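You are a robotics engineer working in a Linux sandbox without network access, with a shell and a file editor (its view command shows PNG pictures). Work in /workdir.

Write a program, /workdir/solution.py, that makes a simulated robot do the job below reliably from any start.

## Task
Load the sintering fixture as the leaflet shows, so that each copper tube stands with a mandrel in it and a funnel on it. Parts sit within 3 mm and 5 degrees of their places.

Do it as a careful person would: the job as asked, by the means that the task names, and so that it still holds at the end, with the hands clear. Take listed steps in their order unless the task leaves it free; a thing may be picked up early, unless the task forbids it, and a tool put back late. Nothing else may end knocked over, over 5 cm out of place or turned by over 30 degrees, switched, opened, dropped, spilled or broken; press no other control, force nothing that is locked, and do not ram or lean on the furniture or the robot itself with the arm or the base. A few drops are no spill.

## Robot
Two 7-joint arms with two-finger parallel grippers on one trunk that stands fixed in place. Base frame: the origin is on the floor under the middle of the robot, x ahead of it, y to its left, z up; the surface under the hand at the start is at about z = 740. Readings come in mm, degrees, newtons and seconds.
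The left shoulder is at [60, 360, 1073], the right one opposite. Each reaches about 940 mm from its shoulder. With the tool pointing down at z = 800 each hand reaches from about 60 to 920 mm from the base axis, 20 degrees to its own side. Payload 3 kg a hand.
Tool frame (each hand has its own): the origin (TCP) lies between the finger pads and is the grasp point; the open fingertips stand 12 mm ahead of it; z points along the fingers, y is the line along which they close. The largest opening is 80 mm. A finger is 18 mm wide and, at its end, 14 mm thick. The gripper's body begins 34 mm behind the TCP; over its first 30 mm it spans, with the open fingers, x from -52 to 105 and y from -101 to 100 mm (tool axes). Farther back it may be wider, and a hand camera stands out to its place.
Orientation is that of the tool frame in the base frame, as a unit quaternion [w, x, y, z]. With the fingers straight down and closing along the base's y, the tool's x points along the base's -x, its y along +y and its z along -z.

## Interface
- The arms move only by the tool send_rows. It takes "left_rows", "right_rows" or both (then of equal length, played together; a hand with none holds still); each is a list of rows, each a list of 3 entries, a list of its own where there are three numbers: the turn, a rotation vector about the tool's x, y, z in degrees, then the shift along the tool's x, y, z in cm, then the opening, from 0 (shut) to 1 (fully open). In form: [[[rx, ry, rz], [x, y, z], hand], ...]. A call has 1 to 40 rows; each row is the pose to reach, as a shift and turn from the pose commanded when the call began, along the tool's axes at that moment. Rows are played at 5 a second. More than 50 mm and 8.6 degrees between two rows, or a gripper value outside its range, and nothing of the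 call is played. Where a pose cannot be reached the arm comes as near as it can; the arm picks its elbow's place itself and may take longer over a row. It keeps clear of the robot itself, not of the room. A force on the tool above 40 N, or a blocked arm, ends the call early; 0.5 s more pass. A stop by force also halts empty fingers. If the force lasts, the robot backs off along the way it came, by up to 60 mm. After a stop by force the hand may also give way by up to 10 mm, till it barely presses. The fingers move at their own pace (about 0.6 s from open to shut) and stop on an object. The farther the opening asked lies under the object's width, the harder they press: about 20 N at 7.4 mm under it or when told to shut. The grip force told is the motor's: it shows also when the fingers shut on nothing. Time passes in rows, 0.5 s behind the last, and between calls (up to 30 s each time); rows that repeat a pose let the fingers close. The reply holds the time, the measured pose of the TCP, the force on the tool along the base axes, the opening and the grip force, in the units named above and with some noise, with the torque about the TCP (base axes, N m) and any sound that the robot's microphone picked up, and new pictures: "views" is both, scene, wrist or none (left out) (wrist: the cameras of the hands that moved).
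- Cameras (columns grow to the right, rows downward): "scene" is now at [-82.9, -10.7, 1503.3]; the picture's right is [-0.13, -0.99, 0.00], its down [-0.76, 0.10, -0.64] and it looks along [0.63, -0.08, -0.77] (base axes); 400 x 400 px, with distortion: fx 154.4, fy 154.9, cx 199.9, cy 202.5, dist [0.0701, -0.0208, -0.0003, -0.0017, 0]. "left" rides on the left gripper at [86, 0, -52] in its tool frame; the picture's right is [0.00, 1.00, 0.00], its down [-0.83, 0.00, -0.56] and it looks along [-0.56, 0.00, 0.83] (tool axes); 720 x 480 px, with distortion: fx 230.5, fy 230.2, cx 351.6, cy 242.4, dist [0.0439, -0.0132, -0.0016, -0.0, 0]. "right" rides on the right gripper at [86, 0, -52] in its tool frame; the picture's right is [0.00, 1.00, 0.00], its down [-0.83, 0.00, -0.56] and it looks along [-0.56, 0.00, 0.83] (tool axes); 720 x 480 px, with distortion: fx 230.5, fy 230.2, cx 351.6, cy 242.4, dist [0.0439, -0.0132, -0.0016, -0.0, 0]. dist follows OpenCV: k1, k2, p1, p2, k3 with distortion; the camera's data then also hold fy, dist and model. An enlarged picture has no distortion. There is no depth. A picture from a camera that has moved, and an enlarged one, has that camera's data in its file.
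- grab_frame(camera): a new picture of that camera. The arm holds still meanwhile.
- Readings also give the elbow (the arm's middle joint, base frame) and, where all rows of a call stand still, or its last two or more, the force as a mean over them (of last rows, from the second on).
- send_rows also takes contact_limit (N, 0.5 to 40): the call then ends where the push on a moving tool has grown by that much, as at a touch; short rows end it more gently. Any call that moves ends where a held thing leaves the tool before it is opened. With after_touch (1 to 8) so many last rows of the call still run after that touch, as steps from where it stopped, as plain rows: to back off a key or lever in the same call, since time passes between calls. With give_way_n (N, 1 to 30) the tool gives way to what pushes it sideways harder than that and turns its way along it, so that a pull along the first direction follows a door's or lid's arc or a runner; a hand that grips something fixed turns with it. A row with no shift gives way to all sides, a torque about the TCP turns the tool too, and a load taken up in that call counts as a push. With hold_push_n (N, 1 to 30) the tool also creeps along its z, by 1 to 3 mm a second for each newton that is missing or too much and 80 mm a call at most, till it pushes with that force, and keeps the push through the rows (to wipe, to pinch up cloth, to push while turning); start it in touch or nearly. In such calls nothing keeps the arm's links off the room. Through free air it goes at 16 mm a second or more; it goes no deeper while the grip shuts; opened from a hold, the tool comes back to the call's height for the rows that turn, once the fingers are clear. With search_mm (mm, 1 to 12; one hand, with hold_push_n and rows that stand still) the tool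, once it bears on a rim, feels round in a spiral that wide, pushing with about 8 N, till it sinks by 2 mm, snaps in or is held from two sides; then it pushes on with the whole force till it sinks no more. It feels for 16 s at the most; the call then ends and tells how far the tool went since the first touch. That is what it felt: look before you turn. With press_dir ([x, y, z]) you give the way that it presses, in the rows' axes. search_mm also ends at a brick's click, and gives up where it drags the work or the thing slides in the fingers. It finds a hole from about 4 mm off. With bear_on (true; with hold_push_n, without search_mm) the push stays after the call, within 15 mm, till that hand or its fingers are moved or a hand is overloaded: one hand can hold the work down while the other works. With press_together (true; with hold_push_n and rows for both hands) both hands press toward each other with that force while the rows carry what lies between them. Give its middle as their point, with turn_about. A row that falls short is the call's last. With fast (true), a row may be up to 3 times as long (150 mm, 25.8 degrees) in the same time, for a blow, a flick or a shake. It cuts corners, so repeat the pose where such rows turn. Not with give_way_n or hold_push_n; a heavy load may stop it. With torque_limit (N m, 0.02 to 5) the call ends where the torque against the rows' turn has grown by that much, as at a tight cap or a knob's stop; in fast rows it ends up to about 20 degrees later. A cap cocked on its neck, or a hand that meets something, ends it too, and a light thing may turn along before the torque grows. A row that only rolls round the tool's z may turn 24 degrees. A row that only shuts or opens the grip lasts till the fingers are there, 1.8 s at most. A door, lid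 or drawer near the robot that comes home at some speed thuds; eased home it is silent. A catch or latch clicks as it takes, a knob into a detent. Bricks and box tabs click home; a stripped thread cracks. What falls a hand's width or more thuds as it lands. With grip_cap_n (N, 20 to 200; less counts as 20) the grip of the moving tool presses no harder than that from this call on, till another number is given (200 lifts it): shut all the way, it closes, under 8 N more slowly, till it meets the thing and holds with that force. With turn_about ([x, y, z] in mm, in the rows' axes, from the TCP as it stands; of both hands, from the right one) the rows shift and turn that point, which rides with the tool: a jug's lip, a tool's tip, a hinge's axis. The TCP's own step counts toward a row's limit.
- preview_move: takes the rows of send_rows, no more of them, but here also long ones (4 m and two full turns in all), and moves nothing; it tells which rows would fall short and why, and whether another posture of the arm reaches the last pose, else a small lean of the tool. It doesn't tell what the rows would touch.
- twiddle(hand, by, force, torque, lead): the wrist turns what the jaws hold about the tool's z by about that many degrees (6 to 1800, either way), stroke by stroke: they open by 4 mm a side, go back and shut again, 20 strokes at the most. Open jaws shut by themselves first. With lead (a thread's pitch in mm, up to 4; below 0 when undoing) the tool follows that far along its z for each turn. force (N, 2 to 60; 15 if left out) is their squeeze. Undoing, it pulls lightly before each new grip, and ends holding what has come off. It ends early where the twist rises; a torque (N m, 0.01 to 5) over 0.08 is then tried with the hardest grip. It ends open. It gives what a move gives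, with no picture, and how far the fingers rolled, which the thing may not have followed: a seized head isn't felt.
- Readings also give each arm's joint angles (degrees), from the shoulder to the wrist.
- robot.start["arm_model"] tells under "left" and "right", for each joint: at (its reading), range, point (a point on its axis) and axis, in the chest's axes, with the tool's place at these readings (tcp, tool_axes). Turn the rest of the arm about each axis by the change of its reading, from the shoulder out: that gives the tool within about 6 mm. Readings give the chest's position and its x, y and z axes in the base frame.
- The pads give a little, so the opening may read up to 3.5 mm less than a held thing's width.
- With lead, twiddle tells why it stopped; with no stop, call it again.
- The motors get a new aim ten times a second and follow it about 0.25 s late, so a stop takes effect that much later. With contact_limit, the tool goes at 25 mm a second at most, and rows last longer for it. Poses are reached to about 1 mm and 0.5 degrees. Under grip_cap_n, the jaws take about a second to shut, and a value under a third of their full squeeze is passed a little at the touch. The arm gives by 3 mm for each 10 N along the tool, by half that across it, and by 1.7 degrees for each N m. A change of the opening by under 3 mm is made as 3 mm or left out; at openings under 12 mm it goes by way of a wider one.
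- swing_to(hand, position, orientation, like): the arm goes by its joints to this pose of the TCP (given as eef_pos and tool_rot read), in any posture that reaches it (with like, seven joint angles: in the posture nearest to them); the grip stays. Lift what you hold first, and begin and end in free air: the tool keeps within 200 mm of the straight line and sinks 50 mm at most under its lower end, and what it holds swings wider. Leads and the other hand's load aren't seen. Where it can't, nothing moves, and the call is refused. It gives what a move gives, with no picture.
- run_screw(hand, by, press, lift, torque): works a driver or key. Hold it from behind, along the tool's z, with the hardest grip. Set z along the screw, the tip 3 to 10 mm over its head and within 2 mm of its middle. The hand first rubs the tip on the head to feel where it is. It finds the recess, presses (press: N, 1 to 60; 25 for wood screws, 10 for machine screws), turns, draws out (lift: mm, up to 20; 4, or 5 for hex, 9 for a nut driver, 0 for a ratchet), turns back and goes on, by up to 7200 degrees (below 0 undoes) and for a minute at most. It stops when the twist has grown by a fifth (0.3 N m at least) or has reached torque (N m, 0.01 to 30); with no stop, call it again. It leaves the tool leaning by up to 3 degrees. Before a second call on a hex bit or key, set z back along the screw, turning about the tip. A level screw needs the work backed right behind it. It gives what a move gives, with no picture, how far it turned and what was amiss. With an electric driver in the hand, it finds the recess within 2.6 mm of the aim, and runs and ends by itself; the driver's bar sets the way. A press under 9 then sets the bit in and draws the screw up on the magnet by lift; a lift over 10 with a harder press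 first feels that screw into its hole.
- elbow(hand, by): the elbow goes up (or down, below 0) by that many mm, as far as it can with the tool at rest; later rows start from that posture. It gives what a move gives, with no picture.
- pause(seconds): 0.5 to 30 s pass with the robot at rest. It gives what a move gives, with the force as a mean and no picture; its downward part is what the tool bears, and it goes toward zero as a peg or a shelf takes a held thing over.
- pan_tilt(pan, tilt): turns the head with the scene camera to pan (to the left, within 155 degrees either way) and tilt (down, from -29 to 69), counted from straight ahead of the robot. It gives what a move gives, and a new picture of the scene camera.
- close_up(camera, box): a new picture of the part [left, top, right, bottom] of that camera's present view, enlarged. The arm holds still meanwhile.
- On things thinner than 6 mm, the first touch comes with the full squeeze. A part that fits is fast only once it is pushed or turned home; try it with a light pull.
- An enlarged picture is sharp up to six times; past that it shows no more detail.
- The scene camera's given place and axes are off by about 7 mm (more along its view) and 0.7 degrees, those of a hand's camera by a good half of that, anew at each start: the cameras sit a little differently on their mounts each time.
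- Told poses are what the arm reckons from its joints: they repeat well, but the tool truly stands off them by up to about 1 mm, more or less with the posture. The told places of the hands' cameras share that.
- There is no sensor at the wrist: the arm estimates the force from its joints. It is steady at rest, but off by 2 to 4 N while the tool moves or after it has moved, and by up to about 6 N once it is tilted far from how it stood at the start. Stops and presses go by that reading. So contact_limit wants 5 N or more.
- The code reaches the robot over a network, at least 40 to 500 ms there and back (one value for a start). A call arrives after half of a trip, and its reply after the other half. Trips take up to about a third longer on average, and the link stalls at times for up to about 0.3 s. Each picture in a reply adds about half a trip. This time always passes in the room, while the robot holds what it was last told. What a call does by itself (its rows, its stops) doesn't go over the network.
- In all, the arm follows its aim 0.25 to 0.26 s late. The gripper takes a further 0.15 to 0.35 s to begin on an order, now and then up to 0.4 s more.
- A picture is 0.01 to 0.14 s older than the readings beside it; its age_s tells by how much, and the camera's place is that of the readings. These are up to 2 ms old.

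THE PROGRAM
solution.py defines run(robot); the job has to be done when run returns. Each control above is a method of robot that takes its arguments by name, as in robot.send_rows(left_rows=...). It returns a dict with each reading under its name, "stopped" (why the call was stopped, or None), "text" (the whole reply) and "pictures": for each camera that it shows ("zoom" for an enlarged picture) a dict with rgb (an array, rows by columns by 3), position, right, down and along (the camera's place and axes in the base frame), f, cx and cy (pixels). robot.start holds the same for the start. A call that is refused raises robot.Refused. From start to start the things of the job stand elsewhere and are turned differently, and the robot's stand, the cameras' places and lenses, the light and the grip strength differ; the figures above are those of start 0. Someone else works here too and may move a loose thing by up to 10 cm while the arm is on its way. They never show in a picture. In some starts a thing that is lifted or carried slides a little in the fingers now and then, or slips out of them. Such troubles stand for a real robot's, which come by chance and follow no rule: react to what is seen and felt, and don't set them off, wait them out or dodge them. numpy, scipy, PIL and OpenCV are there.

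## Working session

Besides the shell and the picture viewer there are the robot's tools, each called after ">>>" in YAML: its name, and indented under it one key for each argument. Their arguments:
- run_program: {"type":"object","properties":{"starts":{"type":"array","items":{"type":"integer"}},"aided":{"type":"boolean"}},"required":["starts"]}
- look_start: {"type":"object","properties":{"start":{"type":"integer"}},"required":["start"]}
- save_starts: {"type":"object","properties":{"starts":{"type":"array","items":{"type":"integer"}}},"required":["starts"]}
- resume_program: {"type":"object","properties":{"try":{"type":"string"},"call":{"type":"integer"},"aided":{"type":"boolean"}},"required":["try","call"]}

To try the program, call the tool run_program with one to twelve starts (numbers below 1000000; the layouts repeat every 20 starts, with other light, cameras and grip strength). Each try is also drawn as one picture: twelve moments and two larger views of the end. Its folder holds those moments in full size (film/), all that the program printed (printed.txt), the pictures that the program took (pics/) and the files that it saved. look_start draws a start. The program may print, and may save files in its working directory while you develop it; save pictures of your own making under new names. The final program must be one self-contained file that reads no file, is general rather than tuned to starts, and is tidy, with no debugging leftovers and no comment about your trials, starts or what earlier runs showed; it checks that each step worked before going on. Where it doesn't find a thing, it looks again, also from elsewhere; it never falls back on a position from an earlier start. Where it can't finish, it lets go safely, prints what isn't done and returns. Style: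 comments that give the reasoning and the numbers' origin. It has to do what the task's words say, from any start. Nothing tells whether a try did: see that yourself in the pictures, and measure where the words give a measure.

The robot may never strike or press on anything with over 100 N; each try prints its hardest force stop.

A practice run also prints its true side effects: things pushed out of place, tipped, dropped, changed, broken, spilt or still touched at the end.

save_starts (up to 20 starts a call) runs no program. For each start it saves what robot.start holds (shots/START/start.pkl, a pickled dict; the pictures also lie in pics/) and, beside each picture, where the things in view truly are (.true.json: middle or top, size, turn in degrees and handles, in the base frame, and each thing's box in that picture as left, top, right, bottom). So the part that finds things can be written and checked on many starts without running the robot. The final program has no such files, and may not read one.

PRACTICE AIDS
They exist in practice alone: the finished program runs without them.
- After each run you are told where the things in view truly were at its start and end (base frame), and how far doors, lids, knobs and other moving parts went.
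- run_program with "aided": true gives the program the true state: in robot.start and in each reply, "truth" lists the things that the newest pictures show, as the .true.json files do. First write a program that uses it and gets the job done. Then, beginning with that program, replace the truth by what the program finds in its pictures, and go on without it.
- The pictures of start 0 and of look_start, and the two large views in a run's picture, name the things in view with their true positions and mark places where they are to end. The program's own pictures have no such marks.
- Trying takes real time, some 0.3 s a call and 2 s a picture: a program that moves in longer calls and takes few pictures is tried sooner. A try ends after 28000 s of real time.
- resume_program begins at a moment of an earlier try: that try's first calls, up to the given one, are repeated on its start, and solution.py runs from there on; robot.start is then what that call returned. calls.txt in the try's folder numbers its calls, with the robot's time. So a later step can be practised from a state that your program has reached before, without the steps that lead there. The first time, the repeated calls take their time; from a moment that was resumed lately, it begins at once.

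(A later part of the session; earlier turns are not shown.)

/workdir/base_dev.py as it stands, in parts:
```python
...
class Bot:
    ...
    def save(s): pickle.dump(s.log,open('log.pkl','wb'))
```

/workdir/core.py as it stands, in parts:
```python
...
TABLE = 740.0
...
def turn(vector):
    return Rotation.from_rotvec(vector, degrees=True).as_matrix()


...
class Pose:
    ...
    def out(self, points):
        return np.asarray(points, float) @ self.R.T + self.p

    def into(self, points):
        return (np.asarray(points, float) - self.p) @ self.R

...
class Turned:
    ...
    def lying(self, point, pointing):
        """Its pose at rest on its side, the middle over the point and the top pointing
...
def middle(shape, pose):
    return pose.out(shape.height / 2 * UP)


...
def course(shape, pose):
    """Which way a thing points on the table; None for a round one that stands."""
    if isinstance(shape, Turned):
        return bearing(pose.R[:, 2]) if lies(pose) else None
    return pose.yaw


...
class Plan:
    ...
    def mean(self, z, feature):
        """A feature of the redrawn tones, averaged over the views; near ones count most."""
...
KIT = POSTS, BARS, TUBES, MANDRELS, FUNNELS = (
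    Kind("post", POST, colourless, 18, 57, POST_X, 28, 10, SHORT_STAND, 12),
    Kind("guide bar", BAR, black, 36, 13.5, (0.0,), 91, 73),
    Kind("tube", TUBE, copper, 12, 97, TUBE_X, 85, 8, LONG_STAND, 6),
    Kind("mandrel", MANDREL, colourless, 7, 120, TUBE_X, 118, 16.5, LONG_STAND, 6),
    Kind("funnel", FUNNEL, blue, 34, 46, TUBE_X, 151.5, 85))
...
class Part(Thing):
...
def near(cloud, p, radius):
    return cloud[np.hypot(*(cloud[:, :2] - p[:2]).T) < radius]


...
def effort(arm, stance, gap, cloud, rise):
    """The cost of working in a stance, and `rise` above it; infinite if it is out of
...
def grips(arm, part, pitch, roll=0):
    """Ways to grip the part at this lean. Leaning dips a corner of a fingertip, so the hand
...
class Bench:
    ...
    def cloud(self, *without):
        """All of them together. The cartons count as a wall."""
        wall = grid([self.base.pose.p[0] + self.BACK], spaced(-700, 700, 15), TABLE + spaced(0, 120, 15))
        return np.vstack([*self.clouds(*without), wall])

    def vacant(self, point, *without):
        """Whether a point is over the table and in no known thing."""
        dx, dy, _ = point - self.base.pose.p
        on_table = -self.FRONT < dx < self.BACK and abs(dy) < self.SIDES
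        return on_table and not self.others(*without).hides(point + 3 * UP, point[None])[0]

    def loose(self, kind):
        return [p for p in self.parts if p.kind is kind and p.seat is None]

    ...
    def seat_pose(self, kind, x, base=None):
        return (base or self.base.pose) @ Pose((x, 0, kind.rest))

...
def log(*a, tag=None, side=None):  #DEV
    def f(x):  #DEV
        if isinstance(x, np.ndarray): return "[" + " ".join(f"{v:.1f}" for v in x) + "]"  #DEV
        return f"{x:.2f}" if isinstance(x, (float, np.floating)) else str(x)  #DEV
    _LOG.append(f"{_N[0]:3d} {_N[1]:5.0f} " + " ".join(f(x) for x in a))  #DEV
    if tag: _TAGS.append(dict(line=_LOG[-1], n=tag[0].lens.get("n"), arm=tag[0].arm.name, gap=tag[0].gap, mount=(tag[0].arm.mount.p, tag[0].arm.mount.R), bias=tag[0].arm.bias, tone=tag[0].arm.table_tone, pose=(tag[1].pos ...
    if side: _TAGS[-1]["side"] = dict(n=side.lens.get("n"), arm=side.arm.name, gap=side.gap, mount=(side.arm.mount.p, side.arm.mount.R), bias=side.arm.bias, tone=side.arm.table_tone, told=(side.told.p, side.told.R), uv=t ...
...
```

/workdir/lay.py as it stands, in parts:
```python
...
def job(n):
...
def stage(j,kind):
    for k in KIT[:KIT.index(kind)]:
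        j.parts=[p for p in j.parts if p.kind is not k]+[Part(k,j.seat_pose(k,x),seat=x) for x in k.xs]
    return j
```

```bash
cd /workdir && grep -v "still?\|swing" runs/085_start88/log.txt | awk '/pick funnel/{f=1} f' | cut -c1-170 | head -150
```

```text
247   406 pick funnel right 0.59 [737.3 -153.2 785.9] [45.0 0.0 0.0] 48
251   415   sight [-1.5 1.4 0.0] 0.00 0.82 0.82
254   418   steady [-0.3 -0.3 0.7] 0.00 0.77
255   420   grip 33.20 [0.2 0.0 45.3] [-0.5 -0.9 -1.1]
256   422  put -48.00 0.30 45.00 -0.34
261   426   seat [-0.5 0.7 -0.2] 0.53 [-1.4 -1.2 -0.2] 0.71
261   426   hand  [0.3 0.5 -0.2] 0.73 [0.4 0.5 -0.2] 0.73 [72.8 74.5 70.9]
261   426   tube top [0.5 0.9 -0.0] 0.47
263   436   down 0.45 [0.3 0.5 0.4] [-1.5 -1.0 0.9]
266   439   check [-0.5 0.8 0.4] 0.40 0.75 0.75
266   439 pick funnel right 1.44 [497.7 1.7 785.9] [15.0 -12.0 0.0] 48
270   446   sight [0.5 0.2 -0.3] 0.00 0.80 0.80
273   449   steady [-0.4 -0.1 1.0] 0.00 0.72
274   451   grip 33.20 [-9.6 0.0 44.1] [0.3 0.8 0.0]
275   453  put 0.00 0.90 60.00 -12.27
276   454 STOP right [497.8 1.3 950.4] stopped in row 4 (right hand): the held thing left the tool; the commanded pose is now the measured one
276   454 SLIPPED [497.8 1.3 950.4] [0.1 -0.4 164.4] 0.00 []
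284   464   loose? funnel [515.5 82.8 764.9] 0.00 None 0.21 0.21
284   464   loose? funnel [526.5 60.0 765.0] 0.00 None 0.14 0.14
284   464   loose? funnel [519.7 80.3 765.0] 180.00 None 0.24 0.24
284   464   loose? funnel [533.2 60.5 765.0] 180.00 None 0.15 0.15
284   464   loose? funnel [524.8 75.0 754.8] 82.84 -31.39 0.36 0.36
284   464   loose? funnel [520.0 87.2 755.0] 81.19 53.66 0.27 0.27
284   464   loose? funnel [520.5 69.0 755.0] 83.28 120.79 0.34 0.34
284   464   loose? funnel [526.4 73.2 754.6] 84.59 139.20 0.63 0.63
284   464   loose? funnel [526.5 73.3 754.6] 84.66 139.65 0.63 0.63
284   464   loose? funnel [515.2 77.0 754.7] 82.75 -118.99 0.28 0.28
284   464   loose? funnel [515.1 77.0 754.8] 82.83 -119.79 0.27 0.27
284   464   loose? funnel [524.9 75.0 754.8] 82.81 -31.54 0.36 0.36
284   464   loose? funnel [533.0 47.6 755.0] 82.77 -29.72 0.17 0.09
284   464   loose? funnel [543.2 69.3 755.1] 81.71 41.43 0.22 0.20
284   464   loose? funnel [529.4 73.4 754.9] 82.72 111.09 0.21 0.21
284   464   loose? funnel [530.0 69.4 754.7] 84.38 138.25 0.32 0.32
284   464   loose? funnel [525.2 69.7 754.9] 81.73 153.70 0.27 0.27
284   464   loose? funnel [541.3 75.5 755.1] 82.78 -136.39 0.28 0.24
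284   464   loose? funnel [533.0 64.0 754.9] 83.15 -58.53 0.22 0.22
284   464   loose? funnel [527.7 69.2 755.1] 81.11 -44.27 0.25 0.25
284   464 found funnel [526.5 73.3 754.6] 84.66 0.63
284   464 shift funnel inf inf None None
290   488   loose? funnel [512.9 80.9 764.8] 0.00 None 0.20 0.05
290   488   loose? funnel [541.3 64.3 765.0] 0.00 None 0.14 -0.03
290   488   loose? funnel [521.8 84.3 765.0] 180.00 None 0.19 0.03
290   488   loose? funnel [538.1 66.2 765.0] 180.00 None 0.14 -0.02
290   488   loose? funnel [519.1 88.5 755.1] 82.69 1.69 0.22 0.06
290   488   loose? funnel [520.5 88.2 754.9] 80.73 52.62 0.23 0.08
290   488   loose? funnel [516.7 70.0 755.1] 82.07 119.00 0.22 0.07
290   488   loose? funnel [525.8 73.3 754.9] 85.40 141.78 0.57 0.42
290   488   loose? funnel [525.8 73.3 754.9] 85.33 141.85 0.57 0.42
290   488   loose? funnel [522.6 80.7 754.8] 82.94 -124.32 0.22 0.07
290   488   loose? funnel [513.0 77.8 755.0] 83.76 -106.57 0.25 0.10
290   488   loose? funnel [519.3 70.7 755.1] 83.41 -48.21 0.33 0.18
290   488   loose? funnel [552.7 65.3 754.9] 82.59 12.14 0.16 0.12
290   488   loose? funnel [552.1 64.6 754.9] 82.09 15.62 0.15 0.11
290   488   loose? funnel [537.7 63.6 755.1] 79.74 57.45 0.24 0.06
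290   488   loose? funnel [532.6 65.2 754.8] 82.85 142.31 0.20 0.05
290   488   loose? funnel [553.3 55.6 755.0] 81.85 -179.60 0.16 0.10
290   488   loose? funnel [537.3 69.1 755.1] 82.60 -135.33 0.20 0.04
290   488   loose? funnel [528.8 74.5 754.9] 85.57 -74.03 0.23 0.08
290   488   loose? funnel [530.2 67.5 754.9] 83.05 -55.02 0.23 0.08
290   488 found funnel [525.8 73.3 754.9] 85.33 0.42
290   488 shift funnel inf inf None None
296   514   loose? funnel [511.7 79.6 765.0] 0.00 None 0.19 -0.11
296   514   loose? funnel [544.0 64.6 765.0] 0.00 None 0.14 -0.18
296   514   loose? funnel [511.2 73.7 765.0] 180.00 None 0.17 -0.13
296   514   loose? funnel [538.6 66.1 765.0] 180.00 None 0.16 -0.15
296   514   loose? funnel [519.2 88.6 755.1] 82.85 1.77 0.21 -0.09
296   514   loose? funnel [520.7 88.6 754.9] 79.84 52.30 0.24 -0.06
296   514   loose? funnel [508.3 76.1 754.8] 82.82 77.60 0.22 -0.10
296   514   loose? funnel [525.9 73.3 754.8] 85.51 141.74 0.57 0.27
296   514   loose? funnel [525.9 73.3 754.8] 85.49 141.76 0.57 0.27
296   514   loose? funnel [527.3 86.6 755.0] 84.53 -141.85 0.22 -0.09
296   514   loose? funnel [507.9 78.5 755.0] 84.04 -95.43 0.22 -0.09
296   514   loose? funnel [523.6 75.0 754.6] 81.67 -28.11 0.31 0.01
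296   514   loose? funnel [551.9 65.1 754.9] 82.93 11.60 0.15 0.12
296   514   loose? funnel [549.8 63.8 754.9] 83.17 15.23 0.16 0.13
296   514   loose? funnel [537.5 63.6 755.1] 78.79 58.00 0.24 -0.09
296   514   loose? funnel [532.7 65.8 754.8] 82.20 142.91 0.20 -0.10
296   514   loose? funnel [547.3 61.3 755.1] 83.18 -179.45 0.15 -0.16
296   514   loose? funnel [541.1 75.3 754.9] 87.27 -135.06 0.25 -0.09
296   514   loose? funnel [532.9 68.2 754.9] 84.69 -63.08 0.20 -0.10
296   514   loose? funnel [530.6 68.7 754.8] 79.75 -39.91 0.25 -0.05
296   514 found funnel [525.9 73.3 754.8] 85.49 0.27
296   514 shift funnel inf inf None None
302   540   loose? funnel [514.4 82.4 765.0] 0.00 None 0.21 -0.24
302   540   loose? funnel [540.6 63.9 765.0] 0.00 None 0.12 -0.34
302   540   loose? funnel [511.5 83.6 765.1] 180.00 None 0.17 -0.28
302   540   loose? funnel [538.6 65.7 765.0] 180.00 None 0.15 -0.31
302   540   loose? funnel [519.2 92.0 754.9] 81.57 12.86 0.20 -0.27
302   540   loose? funnel [521.4 90.6 754.7] 82.39 53.13 0.22 -0.23
302   540   loose? funnel [515.5 69.8 755.1] 82.25 115.26 0.21 -0.24
302   540   loose? funnel [525.8 73.3 755.0] 85.46 141.66 0.55 0.10
302   540   loose? funnel [525.9 73.3 755.0] 85.40 141.73 0.56 0.11
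302   540   loose? funnel [523.7 82.0 754.7] 86.03 -122.80 0.23 -0.22
302   540   loose? funnel [524.9 72.9 755.0] 83.25 -63.22 0.26 -0.19
302   540   loose? funnel [528.4 77.6 754.6] 84.64 -39.06 0.32 -0.13
302   540   loose? funnel [550.4 65.3 754.8] 82.76 8.86 0.15 0.12
302   540   loose? funnel [547.8 65.3 754.9] 82.92 23.39 0.15 -0.32
302   540   loose? funnel [537.9 63.6 755.0] 79.47 57.71 0.23 -0.25
302   540   loose? funnel [534.0 66.5 754.9] 82.36 145.05 0.20 -0.25
302   540   loose? funnel [547.2 60.9 755.2] 82.68 179.74 0.16 -0.31
302   540   loose? funnel [541.0 75.4 754.9] 87.20 -135.20 0.24 -0.25
302   540   loose? funnel [533.8 69.1 754.8] 83.39 -70.80 0.17 -0.28
302   540   loose? funnel [530.5 68.6 754.9] 80.12 -38.95 0.24 -0.21
310   559   loose? funnel [515.7 82.0 765.0] 0.00 None 0.20 -0.25
310   559   loose? funnel [533.2 61.4 764.9] 0.00 None 0.15 -0.30
310   559   loose? funnel [518.6 78.4 765.2] 180.00 None 0.22 -0.23
310   559   loose? funnel [533.8 60.0 765.0] 180.00 None 0.20 -0.25
310   559   loose? funnel [524.3 74.8 755.2] 88.20 -24.78 0.27 -0.18
310   559   loose? funnel [519.2 89.5 754.9] 82.15 48.24 0.19 -0.26
310   559   loose? funnel [506.4 70.0 755.0] 83.34 88.17 0.18 -0.31
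310   559   loose? funnel [525.6 73.2 755.2] 82.22 141.80 0.55 0.10
310   559   loose? funnel [525.7 73.3 755.2] 82.26 141.84 0.55 0.10
310   559   loose? funnel [523.5 85.3 754.9] 86.32 -128.19 0.20 -0.25
310   559   loose? funnel [507.1 80.2 755.0] 83.14 -91.31 0.20 -0.26
310   559   loose? funnel [522.2 73.6 755.0] 82.19 -52.51 0.25 -0.20
310   559   loose? funnel [528.4 69.3 755.0] 83.20 -26.49 0.21 -0.24
310   559   loose? funnel [544.7 66.1 755.2] 81.14 32.15 0.14 -0.33
310   559   loose? funnel [538.7 71.8 754.8] 82.77 93.98 0.15 -0.30
310   559   loose? funnel [524.9 72.3 755.8] 79.61 143.87 0.49 0.04
310   559   loose? funnel [548.5 61.7 755.1] 82.71 178.43 0.15 -0.02
310   559   loose? funnel [541.7 74.6 754.9] 84.56 -138.62 0.20 -0.28
310   559   loose? funnel [530.7 70.6 754.5] 81.78 -75.07 0.18 -0.27
310   559   loose? funnel [530.4 68.7 755.1] 81.57 -44.59 0.21 -0.24
327   596   loose? funnel [518.3 86.5 765.0] 0.00 None 0.21 -0.24
327   596   loose? funnel [538.4 53.5 765.0] 0.00 None 0.17 0.13
327   596   loose? funnel [523.5 87.5 765.0] 180.00 None 0.26 -0.19
327   596   loose? funnel [535.3 63.8 765.0] 180.00 None 0.16 -0.29
327   596   loose? funnel [522.9 73.8 754.9] 84.67 -20.58 0.27 -0.18
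327   596   loose? funnel [520.8 93.8 754.8] 83.61 35.29 0.23 -0.25
327   596   loose? funnel [512.4 96.9 755.2] 82.09 78.22 0.22 0.19
327   596   loose? funnel [524.6 73.2 755.0] 82.89 141.69 0.56 0.11
327   596   loose? funnel [524.7 73.3 755.2] 83.44 142.37 0.56 0.11
327   596   loose? funnel [522.5 93.8 755.0] 83.34 -107.32 0.23 -0.25
327   596   loose? funnel [508.7 101.0 755.2] 82.69 -81.60 0.30 0.22
327   596   loose? funnel [523.6 76.2 754.8] 83.50 -61.92 0.29 -0.16
327   596   loose? funnel [531.0 68.2 755.2] 84.96 -29.65 0.21 -0.24
327   596   loose? funnel [545.6 78.2 755.0] 83.37 53.34 0.26 -0.28
327   596   loose? funnel [535.4 75.4 754.9] 81.70 104.28 0.26 -0.19
327   596   loose? funnel [525.9 72.4 754.9] 83.09 141.30 0.51 0.06
327   596   loose? funnel [548.1 65.0 754.6] 84.13 -170.01 0.21 -0.29
327   596   loose? funnel [545.8 79.8 754.9] 85.15 -136.30 0.33 -0.24
327   596   loose? funnel [532.7 71.6 754.9] 82.99 -76.74 0.19 -0.26
327   596   loose? funnel [531.5 67.2 755.0] 84.15 -41.59 0.27 -0.18
353   645   loose? funnel [509.2 78.9 765.0] 0.00 None 0.19 -0.26
353   645   loose? funnel [530.6 60.1 764.9] 0.00 None 0.15 -0.30
353   645   loose? funnel [512.9 74.4 765.0] 180.00 None 0.20 -0.25
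353   645   loose? funnel [536.0 61.3 765.0] 180.00 None 0.16 -0.29
353   645   loose? funnel [524.2 77.8 754.8] 82.73 -15.64 0.24 -0.21
353   645   loose? funnel [517.8 92.4 754.7] 81.98 59.76 0.24 -0.23
353   645   loose? funnel [513.6 93.8 755.0] 81.66 71.98 0.25 -0.22
```

```bash
cd /workdir && grep -v "still?\|swing\|stand?\|loose?" runs/084_start75/log.txt | awk '/leaflet/{f=1} f' | cut -c1-150 | head -64
```

```text
 46    59 leaflet [834.3 -22.8 740.0] -89.20 0.62
 46    59 stand tube 1.24 [755.5 181.1 739.9] 3
 46    59 stand mandrel 1.39 [748.9 -305.0 739.5] 3
 46    59 stand post 1.22 [581.6 229.9 739.8] 2
 46    59 found guide bar [625.6 -31.4 745.5] 0.00 0.76
 46    59 found funnel [659.5 -178.7 764.8] 0.00 0.55
 46    59 found funnel [876.2 -341.7 765.0] 0.00 0.53
 46    59 found funnel [555.5 -332.3 764.9] 0.00 0.51
 46    59 shift guide bar 0.80 2.13 [545.4 -131.9 740.0] 0.00
 46    59 pick guide bar left 0.80 [640.3 -12.3 753.2] [-127.6 0.0 0.0] 50
 55    97   sight [-0.0 0.9 0.3] 0.00 0.78 0.78
 58   100   steady [-0.2 -0.0 -0.0] 0.00 0.78
 59   102   grip 35.80 [-24.5 0.0 13.4] [2.2 1.5 0.2]
 60   104  put None 0.42 -90.23 -0.05
 65   108   seat [-0.0 -0.3 -0.1] 0.73 [-0.4 0.7 0.9] 0.61
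 65   108   hand  [0.3 -0.1 0.3] 0.68 [0.3 -0.1 0.3] 0.68 [72.0 73.3 56.8]
 67   112   down -0.25 [0.7 -0.1 -0.2] [1.9 -0.4 -2.7]
 69   114 shift guide bar 0.91 4.23 [565.4 -71.9 740.0] 0.00
 69   114 pick guide bar left 0.91 [545.5 -107.9 753.5] [-90.2 0.0 0.0] 50
 73   120   sight [0.3 -0.5 0.1] 0.00 0.80 0.80
 76   124   steady [-0.1 -0.1 -0.1] 0.00 0.75
 77   125   grip 35.80 [-23.9 -0.0 13.4] [2.1 -2.0 -1.4]
 78   127  put None 0.59 -90.23 0.00
 83   130   seat [0.3 -0.7 -0.0] 0.77 [-1.0 1.2 0.8] 0.64
 83   130   hand  [0.0 -0.1 0.0] 0.64 [0.0 -0.1 0.1] 0.64 [71.3 71.5 49.2]
 85   134   down 0.08 [0.4 -0.5 0.1] [0.5 1.4 -1.4]
 87   136 shift guide bar 0.68 3.25 [545.4 -71.9 740.0] 0.00
 87   136 pick guide bar left 0.68 [565.3 -95.9 753.5] [-90.2 0.0 0.0] 50
 91   142   sight [0.7 -0.6 -0.3] 0.00 0.81 0.81
 94   146   steady [0.2 -0.3 0.0] 0.00 0.79
 95   148   grip 35.80 [23.8 -0.0 14.1] [1.2 0.3 0.3]
 96   149  put None 0.40 -90.23 0.00
101   152   seat [0.4 -0.4 0.1] 0.71 [-0.9 1.0 0.6] 0.63
101   152   hand  [-0.1 -0.3 0.0] 0.68 [-0.1 -0.3 0.0] 0.68 [73.7 74.7 48.6]
103   156   down -0.26 [0.3 0.0 -0.3] [1.8 0.9 -0.3]
105   159 shift guide bar 0.80 3.57 [545.4 -71.9 740.0] 0.00
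105   159 pick guide bar left 0.80 [545.3 -95.9 753.5] [-90.2 0.0 0.0] 50
109   165   sight [-0.0 -0.0 -0.1] 0.00 0.80 0.80
112   168   steady [-0.0 -0.1 0.1] 0.00 0.78
113   170   grip 35.80 [24.3 0.0 13.4] [0.8 0.6 -0.9]
114   171  put None 0.40 -90.23 0.00
119   175   seat [0.6 -0.6 0.0] 0.71 [-1.1 1.1 0.8] 0.62
119   175   hand  [0.1 -0.2 -0.2] 0.65 [0.1 -0.2 -0.2] 0.65 [74.1 73.7 39.6]
121   178   down -0.09 [0.1 0.1 -0.1] [1.2 -0.7 -0.2]
123   181 pick post left 2.09 [584.7 251.6 808.8] [-135.0 12.0 0.0] 32
127   189   stand [0.2 0.6 0.3] 0.74
127   189   sight [0.1 0.1 0.2] 0.76
130   193   steady [-0.1 -0.0 0.2] 0.16 0.77
131   195   grip 17.90 [11.5 0.0 56.0] [-0.1 1.3 -1.3]
132   196  put 95.00 0.99 -45.00 11.67
137   202   seat [-0.6 0.5 -0.3] 0.80 [0.3 0.2 1.0] 0.66
137   202   hand  [0.3 0.0 -0.4] 0.66 [0.3 0.0 -0.4] 0.66 [65.1 67.6 65.7]
139   207   down 0.38 [0.4 0.3 0.4] [1.9 -0.2 -2.5]
142   210   check [-0.0 0.8 0.3] 0.29 0.79 0.79
142   210 pick post right 1.57 [578.7 208.7 809.1] [15.0 12.0 0.0] 32
151   229   stand [-0.2 -1.0 0.4] 0.75
151   229   sight [-0.1 -0.0 0.1] 0.73
154   233   steady [-0.1 -0.2 0.2] 0.23 0.73
155   235   grip 17.60 [12.8 -0.0 56.7] [-0.3 0.1 1.5]
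156   237  put -95.00 0.91 -45.00 12.12
161   242   seat [-0.1 0.0 -0.1] 0.82 [0.4 0.6 -0.6] 0.64
161   242   hand  [0.0 0.1 -0.0] 0.67 [0.0 0.1 0.0] 0.67 [69.7 72.3 35.1]
163   246   down 14.72 [0.6 -0.1 14.7] [-0.1 -1.0 0.7]
164   248   down 0.92 [0.5 0.5 0.9] [0.0 -0.8 2.9]
```

```bash
cd /workdir && python - <<'E'
import glob,re,collections
n=0
for f in sorted(glob.glob('runs/*/log.txt')):
    run=f.split('/')[1]; L=open(f).read().split('\n')
    if any('DROP' in l or 'inject' in l for l in L): continue
    if sum(l[10:].split()[:1]==['grip'] for l in L)<6: continue
    n+=1
    for k,l in enumerate(L):
        w=l[10:].split()
        if w[:1]==['pick']: kind=w[1]
        if w[:1]==['SLIPPED']:
            nxt=next((m[10:70] for m in L[k:] if m[10:].split()[:1] in (['found'],['stand'],['pick'])),'')
            print(run,kind,' '.join(w[1:7]),'|',nxt)
print(n)
E
python rv.py 085_start88 279 281 283 290
```

```text
010_start0 tube [582.6 294.0 887.7] 0.00 clock: 220.6 | 
011_start15 mandrel [751.5 -346.4 911.0] [0.6 1.9 45.5] | pick mandrel right 3.13 [750.8 -348.3 865.5] 45.00 12.00
012_start0 tube [583.0 206.8 887.1] [1.0 0.8 44.0] | stand tube 1.27 [582.6 250.7 740.2] 3
012_start2 funnel [466.1 18.5 830.7] [-0.4 -0.7 44.9] | found funnel [453.3 1.5 752.5] 85.64 0.57
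018_start30 tube [546.3 291.6 888.3] [0.0 0.1 45.5] | stand tube 1.07 [545.6 291.6 740.0] 1
034_start11 mandrel [687.4 -213.0 911.7] [0.1 0.1 45.4] | stand mandrel 1.34 [686.9 -213.2 740.4] 2
034_start11 funnel [581.3 -273.6 830.7] [0.0 0.9 44.7] | found funnel [574.4 -272.8 764.9] 0.00 0.49
034_start14 funnel [491.0 -376.6 831.6] [-0.4 2.7 45.6] | found funnel [474.9 -341.5 752.8] 81.66 0.58
034_start14 funnel [453.1 -56.5 835.3] [-21.4 264.1 79.5] | found funnel [449.7 -62.9 754.9] 84.05 0.27
047_start59 mandrel [716.8 -269.2 911.1] [-0.4 0.7 45.0] | stand mandrel 1.28 [716.8 -269.7 740.0] 2
047_start62 tube [694.4 116.7 887.2] [1.3 -0.4 43.8] | stand tube 1.03 [702.0 73.8 740.2] 1
048_start65 tube [702.7 208.3 887.7] [0.2 -0.6 44.7] | stand tube 1.09 [702.1 208.1 739.7] 1
048_start65 tube [701.9 207.9 886.9] [-0.2 -0.1 44.2] | stand tube 1.10 [702.1 208.0 739.7] 1
082_start72 guide [531.2 -195.6 797.4] [0.1 1.0 43.9] | found guide bar [530.4 -221.4 746.0] 0.00 0.72
082_start72 tube [760.3 216.1 888.3] [0.6 -0.2 45.0] | stand tube 1.21 [757.2 260.2 740.5] 2
083_start103 funnel [629.8 -301.3 998.3] [11.8 105.5 212.3] | found funnel [474.8 -389.5 754.7] 81.40 0.71
084_start74 funnel [490.9 -376.0 831.6] [0.6 1.7 45.6] | found funnel [491.5 -376.8 764.8] 0.00 0.46
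084_start76 guide [524.4 173.2 798.3] [0.4 -0.6 45.1] | found guide bar [506.4 158.3 746.1] 0.00 0.69
085_start78 tube [772.0 211.0 888.4] [0.9 -0.4 45.1] | stand tube 1.03 [759.2 253.7 740.2] 1
085_start88 tube [699.4 119.0 888.7] [-0.2 0.5 46.0] | stand tube 1.37 [689.7 162.1 740.0] 3
085_start88 funnel [497.8 1.3 950.4] [0.1 -0.4 164.4] | found funnel [526.5 73.3 754.6] 84.66 0.63
085_start88 funnel [545.9 -248.6 998.3] [114.6 253.7 212.4] | found funnel [735.2 -239.2 754.6] 84.60 0.46
57Traceback (most recent call last):
  File "/workdir/rv.py", line 31, in <module>
    else: show(sys.argv[1],[int(a) for a in sys.argv[2:]],cols=2 if len(sys.argv)<=6 else 3)
          ~~~~^^^^^^^^^^^^^^^^^^^^^^^^^^^^^^^^^^^^^^^^^^^^^^^^^^^^^^^^^^^^^^^^^^^^^^^^^^^^^^
  File "/workdir/rv.py", line 16, in show
    im=cv2.resize(pic(run,n)[:480,:720],None,fx=scale,fy=scale,interpolation=cv2.INTER_CUBIC); im=cv2.copyMakeBorder(im,0,int(480*scale)-im.shape[0],0,int(720*scale)-im.shape[1],0)
                  ~~~^^^^^^^
  File "/workdir/rv.py", line 12, in pic
    def pic(run,n): return cv2.imread(files(run)[n])
                                      ~~~~~~~~~~^^^
KeyError: 279
```

View /workdir/v.png

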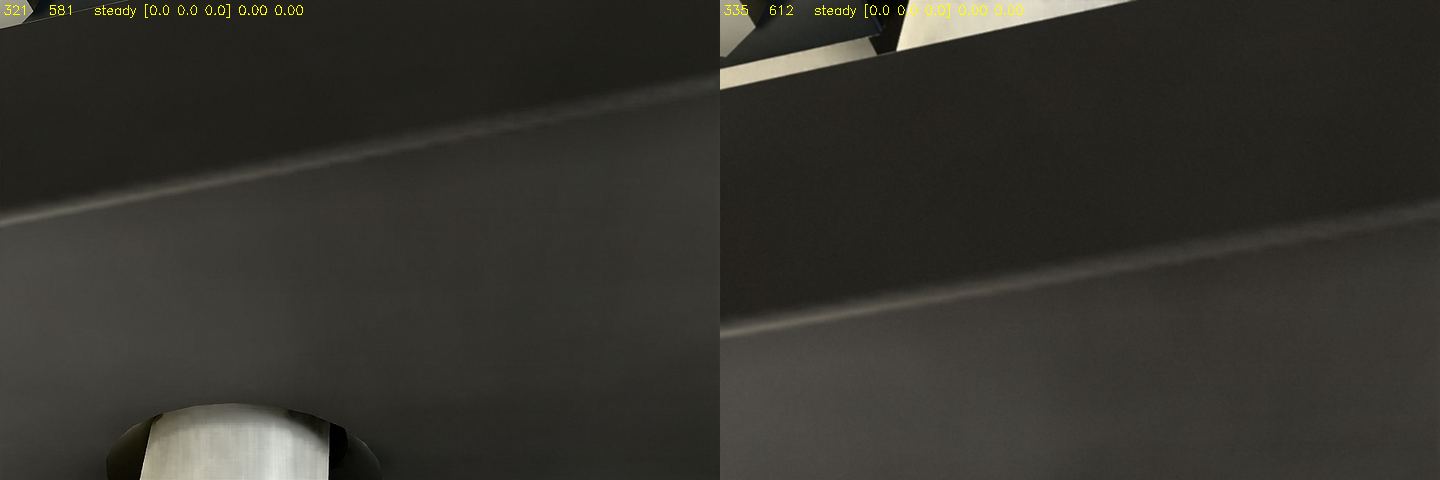

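```bash
cd /workdir && python rv.py 085_start88 280 282 284 290; grep -v "still?\|swing\|loose?" runs/085_start88/log.txt | awk '$1>=300' | cut -c1-150
```

```text
353   645 pick funnel right 2.42 [431.3 -502.2 785.9] [-15.0 -12.0 0.0] 48
362   668   sight [0.4 1.2 -0.2] 0.00 0.78 0.78
365   672   steady [-0.1 0.0 0.6] 0.00 0.73
366   674   grip 33.00 [-9.3 0.0 44.6] [0.7 -0.5 -1.3]
367   676  put 0.00 0.92 60.00 -11.79
368   679 STOP right [545.9 -248.6 998.3] stopped in row 14 (right hand): the held thing left the tool; the commanded pose is now the measured one
368   679 SLIPPED [545.9 -248.6 998.3] [114.6 253.7 212.4] 0.00 ['heard: thud']
376   689 found funnel [735.2 -239.2 754.6] 84.60 0.46
376   689 found funnel [525.8 74.5 754.9] 82.71 0.27
376   689 shift funnel 2.13 inf [450.4 -20.8 751.9] 83.00
376   689 pick funnel right 2.13 [714.9 -244.3 756.6] [14.0 -12.0 0.0] 48
380   714   sight [0.1 1.9 -1.1] 83.45 0.62 0.62
383   719   steady [-0.6 0.1 0.9] 83.22 0.69
384   721   grip 32.80 [-44.4 0.0 -5.2] [1.6 -0.6 -1.3]
385   722  put None 1.78 90.00 -12.17
390   730   seat [0.6 -0.0 0.0] 0.00 [-1.9 -1.0 -0.6] 0.73
390   730   hand  [0.3 0.5 0.4] 0.75 [0.3 0.5 0.4] 0.75 [80.2 80.9 28.2]
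392   734   down 0.29 [0.2 0.5 0.3] [-0.5 0.3 -2.3]
394   737 pick funnel left 3.94 [450.4 -66.5 757.5] [-90.0 -36.0 0.0] 48
403   756   sight [1.5 0.6 -0.2] 83.32 0.74 0.74
406   761   steady [0.2 -0.4 0.7] 83.41 0.80
407   762   grip 32.80 [33.6 -0.0 31.0] [0.4 0.6 0.1]
408   764  put 48.00 2.33 -120.00 47.41
413   770   seat [-0.7 -0.7 -0.0] 0.64 [0.4 0.2 0.5] 0.57
413   770   hand  [-0.0 0.2 -0.8] 0.65 [0.0 0.2 -0.8] 0.65 [69.6 70.3 45.3]
413   770   tube top [-0.1 0.1 0.1] 0.67
415   780   down 1.43 [0.8 -0.1 1.4] [-1.5 -0.3 1.1]
418   783   check [0.3 -0.5 1.1] 0.15 0.80 0.80
418   783 shift funnel inf inf None None
```

View /workdir/v.png

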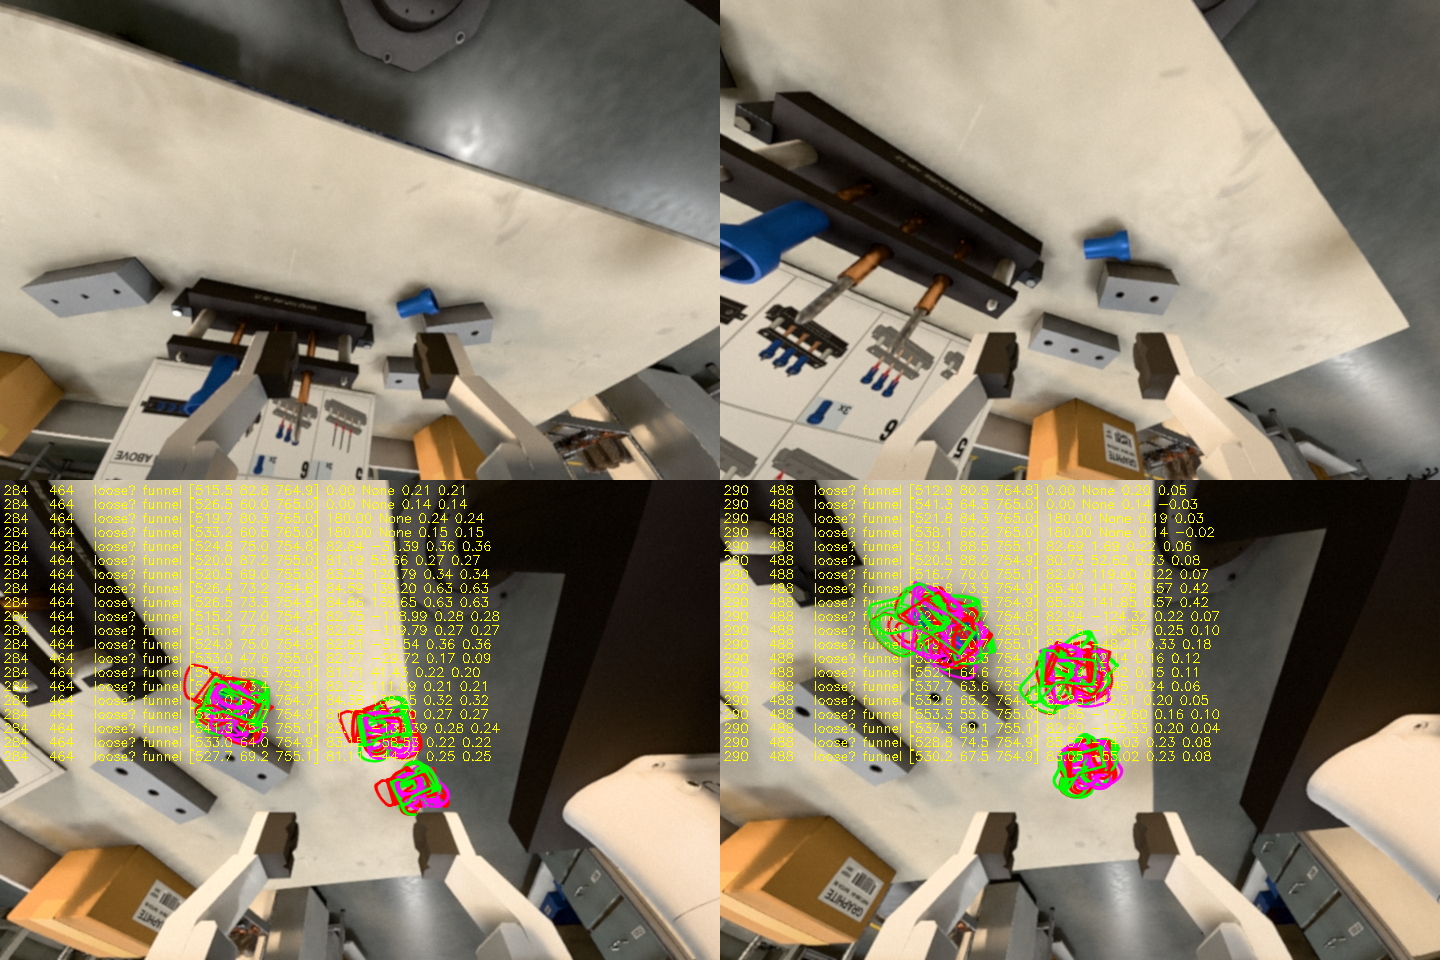

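```bash
cd /workdir && cat > mc.py <<'E'
"""Random fallen parts: dropped near the carry path, and rolled on till they touch something."""
import lay,core,sys
from core import *
from scipy.spatial import cKDTree
def fallen(n,seed,kind):
    rng=np.random.default_rng([n,seed]); j=lay.stage(lay.job(n),kind); b=j.base.pose.p
    xs=list(rng.permutation(kind.xs)); k=rng.integers(len(xs)); L=j.loose(kind)
    if not L: return None,None
    for x,p in zip(xs[:min(k,len(L)-1)],L): j.parts.remove(p); j.parts.append(Part(kind,j.seat_pose(kind,x),seat=x))
    p=j.loose(kind)[0]; src=p.pose.p.copy(); j.parts.remove(p); c=j.cloud(); T=cKDTree(c[c[:,2]<TABLE+45])
    def gap(pose): return T.query(pose.out(kind.shape.skin))[0].min()
    while True:
        at=src+(b-src)*rng.choice([0,rng.uniform()])+np.r_[rng.normal(0,55,2),0]; at[2]=TABLE; a=rng.uniform(-180,180)
        pose=kind.shape.lying(at,a)
        if not j.vacant(middle(kind.shape,pose)) or gap(pose)<3.5 or j.leaflet.pose.into(at)[1]>0 and abs(j.leaflet.pose.into(at)[0])<220: continue
        s=rng.choice([-1,1])
        for _ in range(int(rng.exponential(70)/2)):
            a2=a-s*2*np.degrees(1/140)*(kind is FUNNELS)*-1; at2=at+2*s*turn([0,0,a])[:,1]; nxt=kind.shape.lying(at2,a2)
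            if gap(nxt)<3: break
            a,at,pose=a2,at2,nxt
        if j.vacant(middle(kind.shape,pose)): break
    p=Part(kind,pose); j.parts.append(p); p.gap=gap(pose)
    return j,p
def pickable(j,p,pose=None):
    q=Part(p.kind,pose or p.pose); around=near(j.cloud(p),q.pose.p,330)
    for pitch in (0,12,-12,24,-24,36,-36,48,-48):
        for arm in j.arms:
            for w in grips(arm,q,pitch):
                if effort(arm,w.stance,w.opening,around,p.kind.rise)<np.inf: return True
    return False
def one(a):
    n,seed,k=a; j,p=fallen(n,seed,KIT[k])
    return j and (n,seed,*(middle(p.shape,p.pose)-j.base.pose.p)[:2],course(p.shape,p.pose),p.gap,pickable(j,p))
if __name__=='__main__':
    from multiprocessing import Pool
    k,N=map(int,sys.argv[1:3])
    with Pool(2) as P: A=np.array([r for r in P.map(one,[(n,s,k) for n in range(20) for s in range(N)]) if r],float)
    np.set_printoptions(suppress=True,precision=0,linewidth=160); np.save(f'mc{k}.npy',A)
    print(len(A),'pickable',A[:,-1].mean(),'touching',(A[:,5]<6).mean(),'pickable if touching',A[A[:,5]<6,-1].mean()); print(A[A[:,-1]==0][:60,:6])
E
export OMP_NUM_THREADS=1; time python mc.py 4 20; time python mc.py 2 10 | head -20
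```

```text
400 pickable 0.7375 touching 0.25 pickable if touching 0.32
[[   0.   16. -166. -209.  100.    4.]
 [   1.    4.   20. -218. -107.   16.]
 [   1.    8.  -82.  -31.  111.   27.]
 [   1.   15. -158. -263.  100.    4.]
 [   1.   18.  139. -459. -105.   78.]
 [   1.   19. -160. -232.  -87.    4.]
 [   2.    3.  185. -255.  102.    6.]
 [   2.    5.  -62.   29.  -73.    5.]
 [   2.   12.  197. -284.  107.   18.]
 [   2.   13. -184.  249.  -30.    4.]
 [   3.    1. -106.  -22.  -74.   48.]
 [   3.    3.  -30.  219.  112.    3.]
 [   3.    5.   60.  -43. -100.    4.]
 [   3.    7.  -54. -253.  -96.    5.]
 [   3.   14.  -63.   42.   66.    3.]
 [   3.   19.   36.  153.  161.    3.]
 [   4.    0.  -62.   -5.  119.    5.]
 [   4.    2.  -23. -316.  -63.    5.]
 [   4.    4.   96.  -18.   27.   34.]
 [   4.    6.   97.  -93.  -80.   38.]
 [   4.   10.  124. -143.  121.    3.]
 [   4.   11.   56.   -5.  -75.    4.]
 [   4.   13.   58.   26.   72.    5.]
 [   4.   15.   58.   54.   61.    3.]
 [   5.    4.  -58.   12. -113.    4.]
 [   5.   11. -183.  106.   36.    3.]
 [   5.   16.  205. -446.   33.    5.]
 [   5.   17.  -31.  148.   61.    3.]
 [   6.    4.  146.  119.  108.    3.]
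 [   6.    5.  -55.  -40.  102.    3.]
 [   6.    7.  122.  -11.  -42.   37.]
 [   6.    9.   58. -115.   65.    8.]
 [   6.   10.   88.   95.    6.   27.]
 [   6.   12.  158.   22. -111.    3.]
 [   6.   13.  156.   34.  -61.    4.]
 [   6.   15.  100.  -18.  128.   37.]
 [   7.    4.   29. -179. -129.    3.]
 [   7.    5.  204. -311.   57.    5.]
 [   7.    6.   52. -129. -153.    4.]
 [   7.   10.  -77. -217. -102.    4.]
 [   8.    6.   65.    7. -125.    4.]
 [   8.    8.  135. -170.  -60.   25.]
 [   8.   14.  143.  -46. -117.   27.]
 [   9.    2.  122.   96.   91.   31.]
 [   9.    3.   66.   53.  169.    4.]
 [   9.    6.  211. -305.  -83.    5.]
 [   9.   11.   67.   30. -125.    4.]
 [   9.   12.  132. -145.  -84.    4.]
 [   9.   13.   73.   76.   40.   11.]
 [   9.   14.   91.  -18.   43.   30.]
 [   9.   15.   63.  -21.   95.    9.]
 [   9.   17.  131. -184. -106.    3.]
 [   9.   18.   75.   23.  163.   11.]
 [  10.    5.  -44. -129.  -47.    3.]
 [  10.   17.  -54. -100.   94.    4.]
 [  10.   19.  106.   48.   72.    4.]
 [  11.    6.  -75.  -89.  -93.   18.]
 [  11.    9.  -66. -181.  -70.    6.]
 [  11.   13.   61.    8. -107.    5.]
 [  12.    1.  192. -290. -130.   19.]]
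190 pickable 0.7105263157894737 touching 0.5052631578947369 pickable if touching 0.65625
[[   0.    1.  -62.   19.  -95.   17.]
 [   0.    4.  108.   66. -113.    4.]
 [   2.    2.   86.  147.   30.    4.]
 [   2.    3.  147.  204.   85.    4.]
 [   2.    6.  107.  132. -128.   14.]
 [   2.    8.   -3.  219.  -69.    4.]
 [   2.    9.  151.  162.  -84.    4.]
 [   3.    2.   -7.  200. -176.    4.]
 [   3.    4.  129.  218.  -83.   15.]
 [   3.    5.   53.  -28.  -79.    3.]
 [   4.    8.  172.  163.  -71.   12.]
 [   5.    8.   91.  141.  152.   32.]
 [   6.    2.  104.  128.  -99.    3.]
 [   6.    5.  -63.  -27.  112.    4.]
 [   8.    2.   39.  171.  132.   20.]
 [   8.    6.   83.   42. -114.   20.]
 [   9.    3.  108.  150.   53.    5.]
 [   9.    5.  118.   84. -136.    6.]
 [   9.    9.   86.  197.  112.    4.]
real	0m11.140s
user	0m16.411s
sys	0m3.362s

real	0m9.945s
user	0m14.130s
sys	0m3.296s
```

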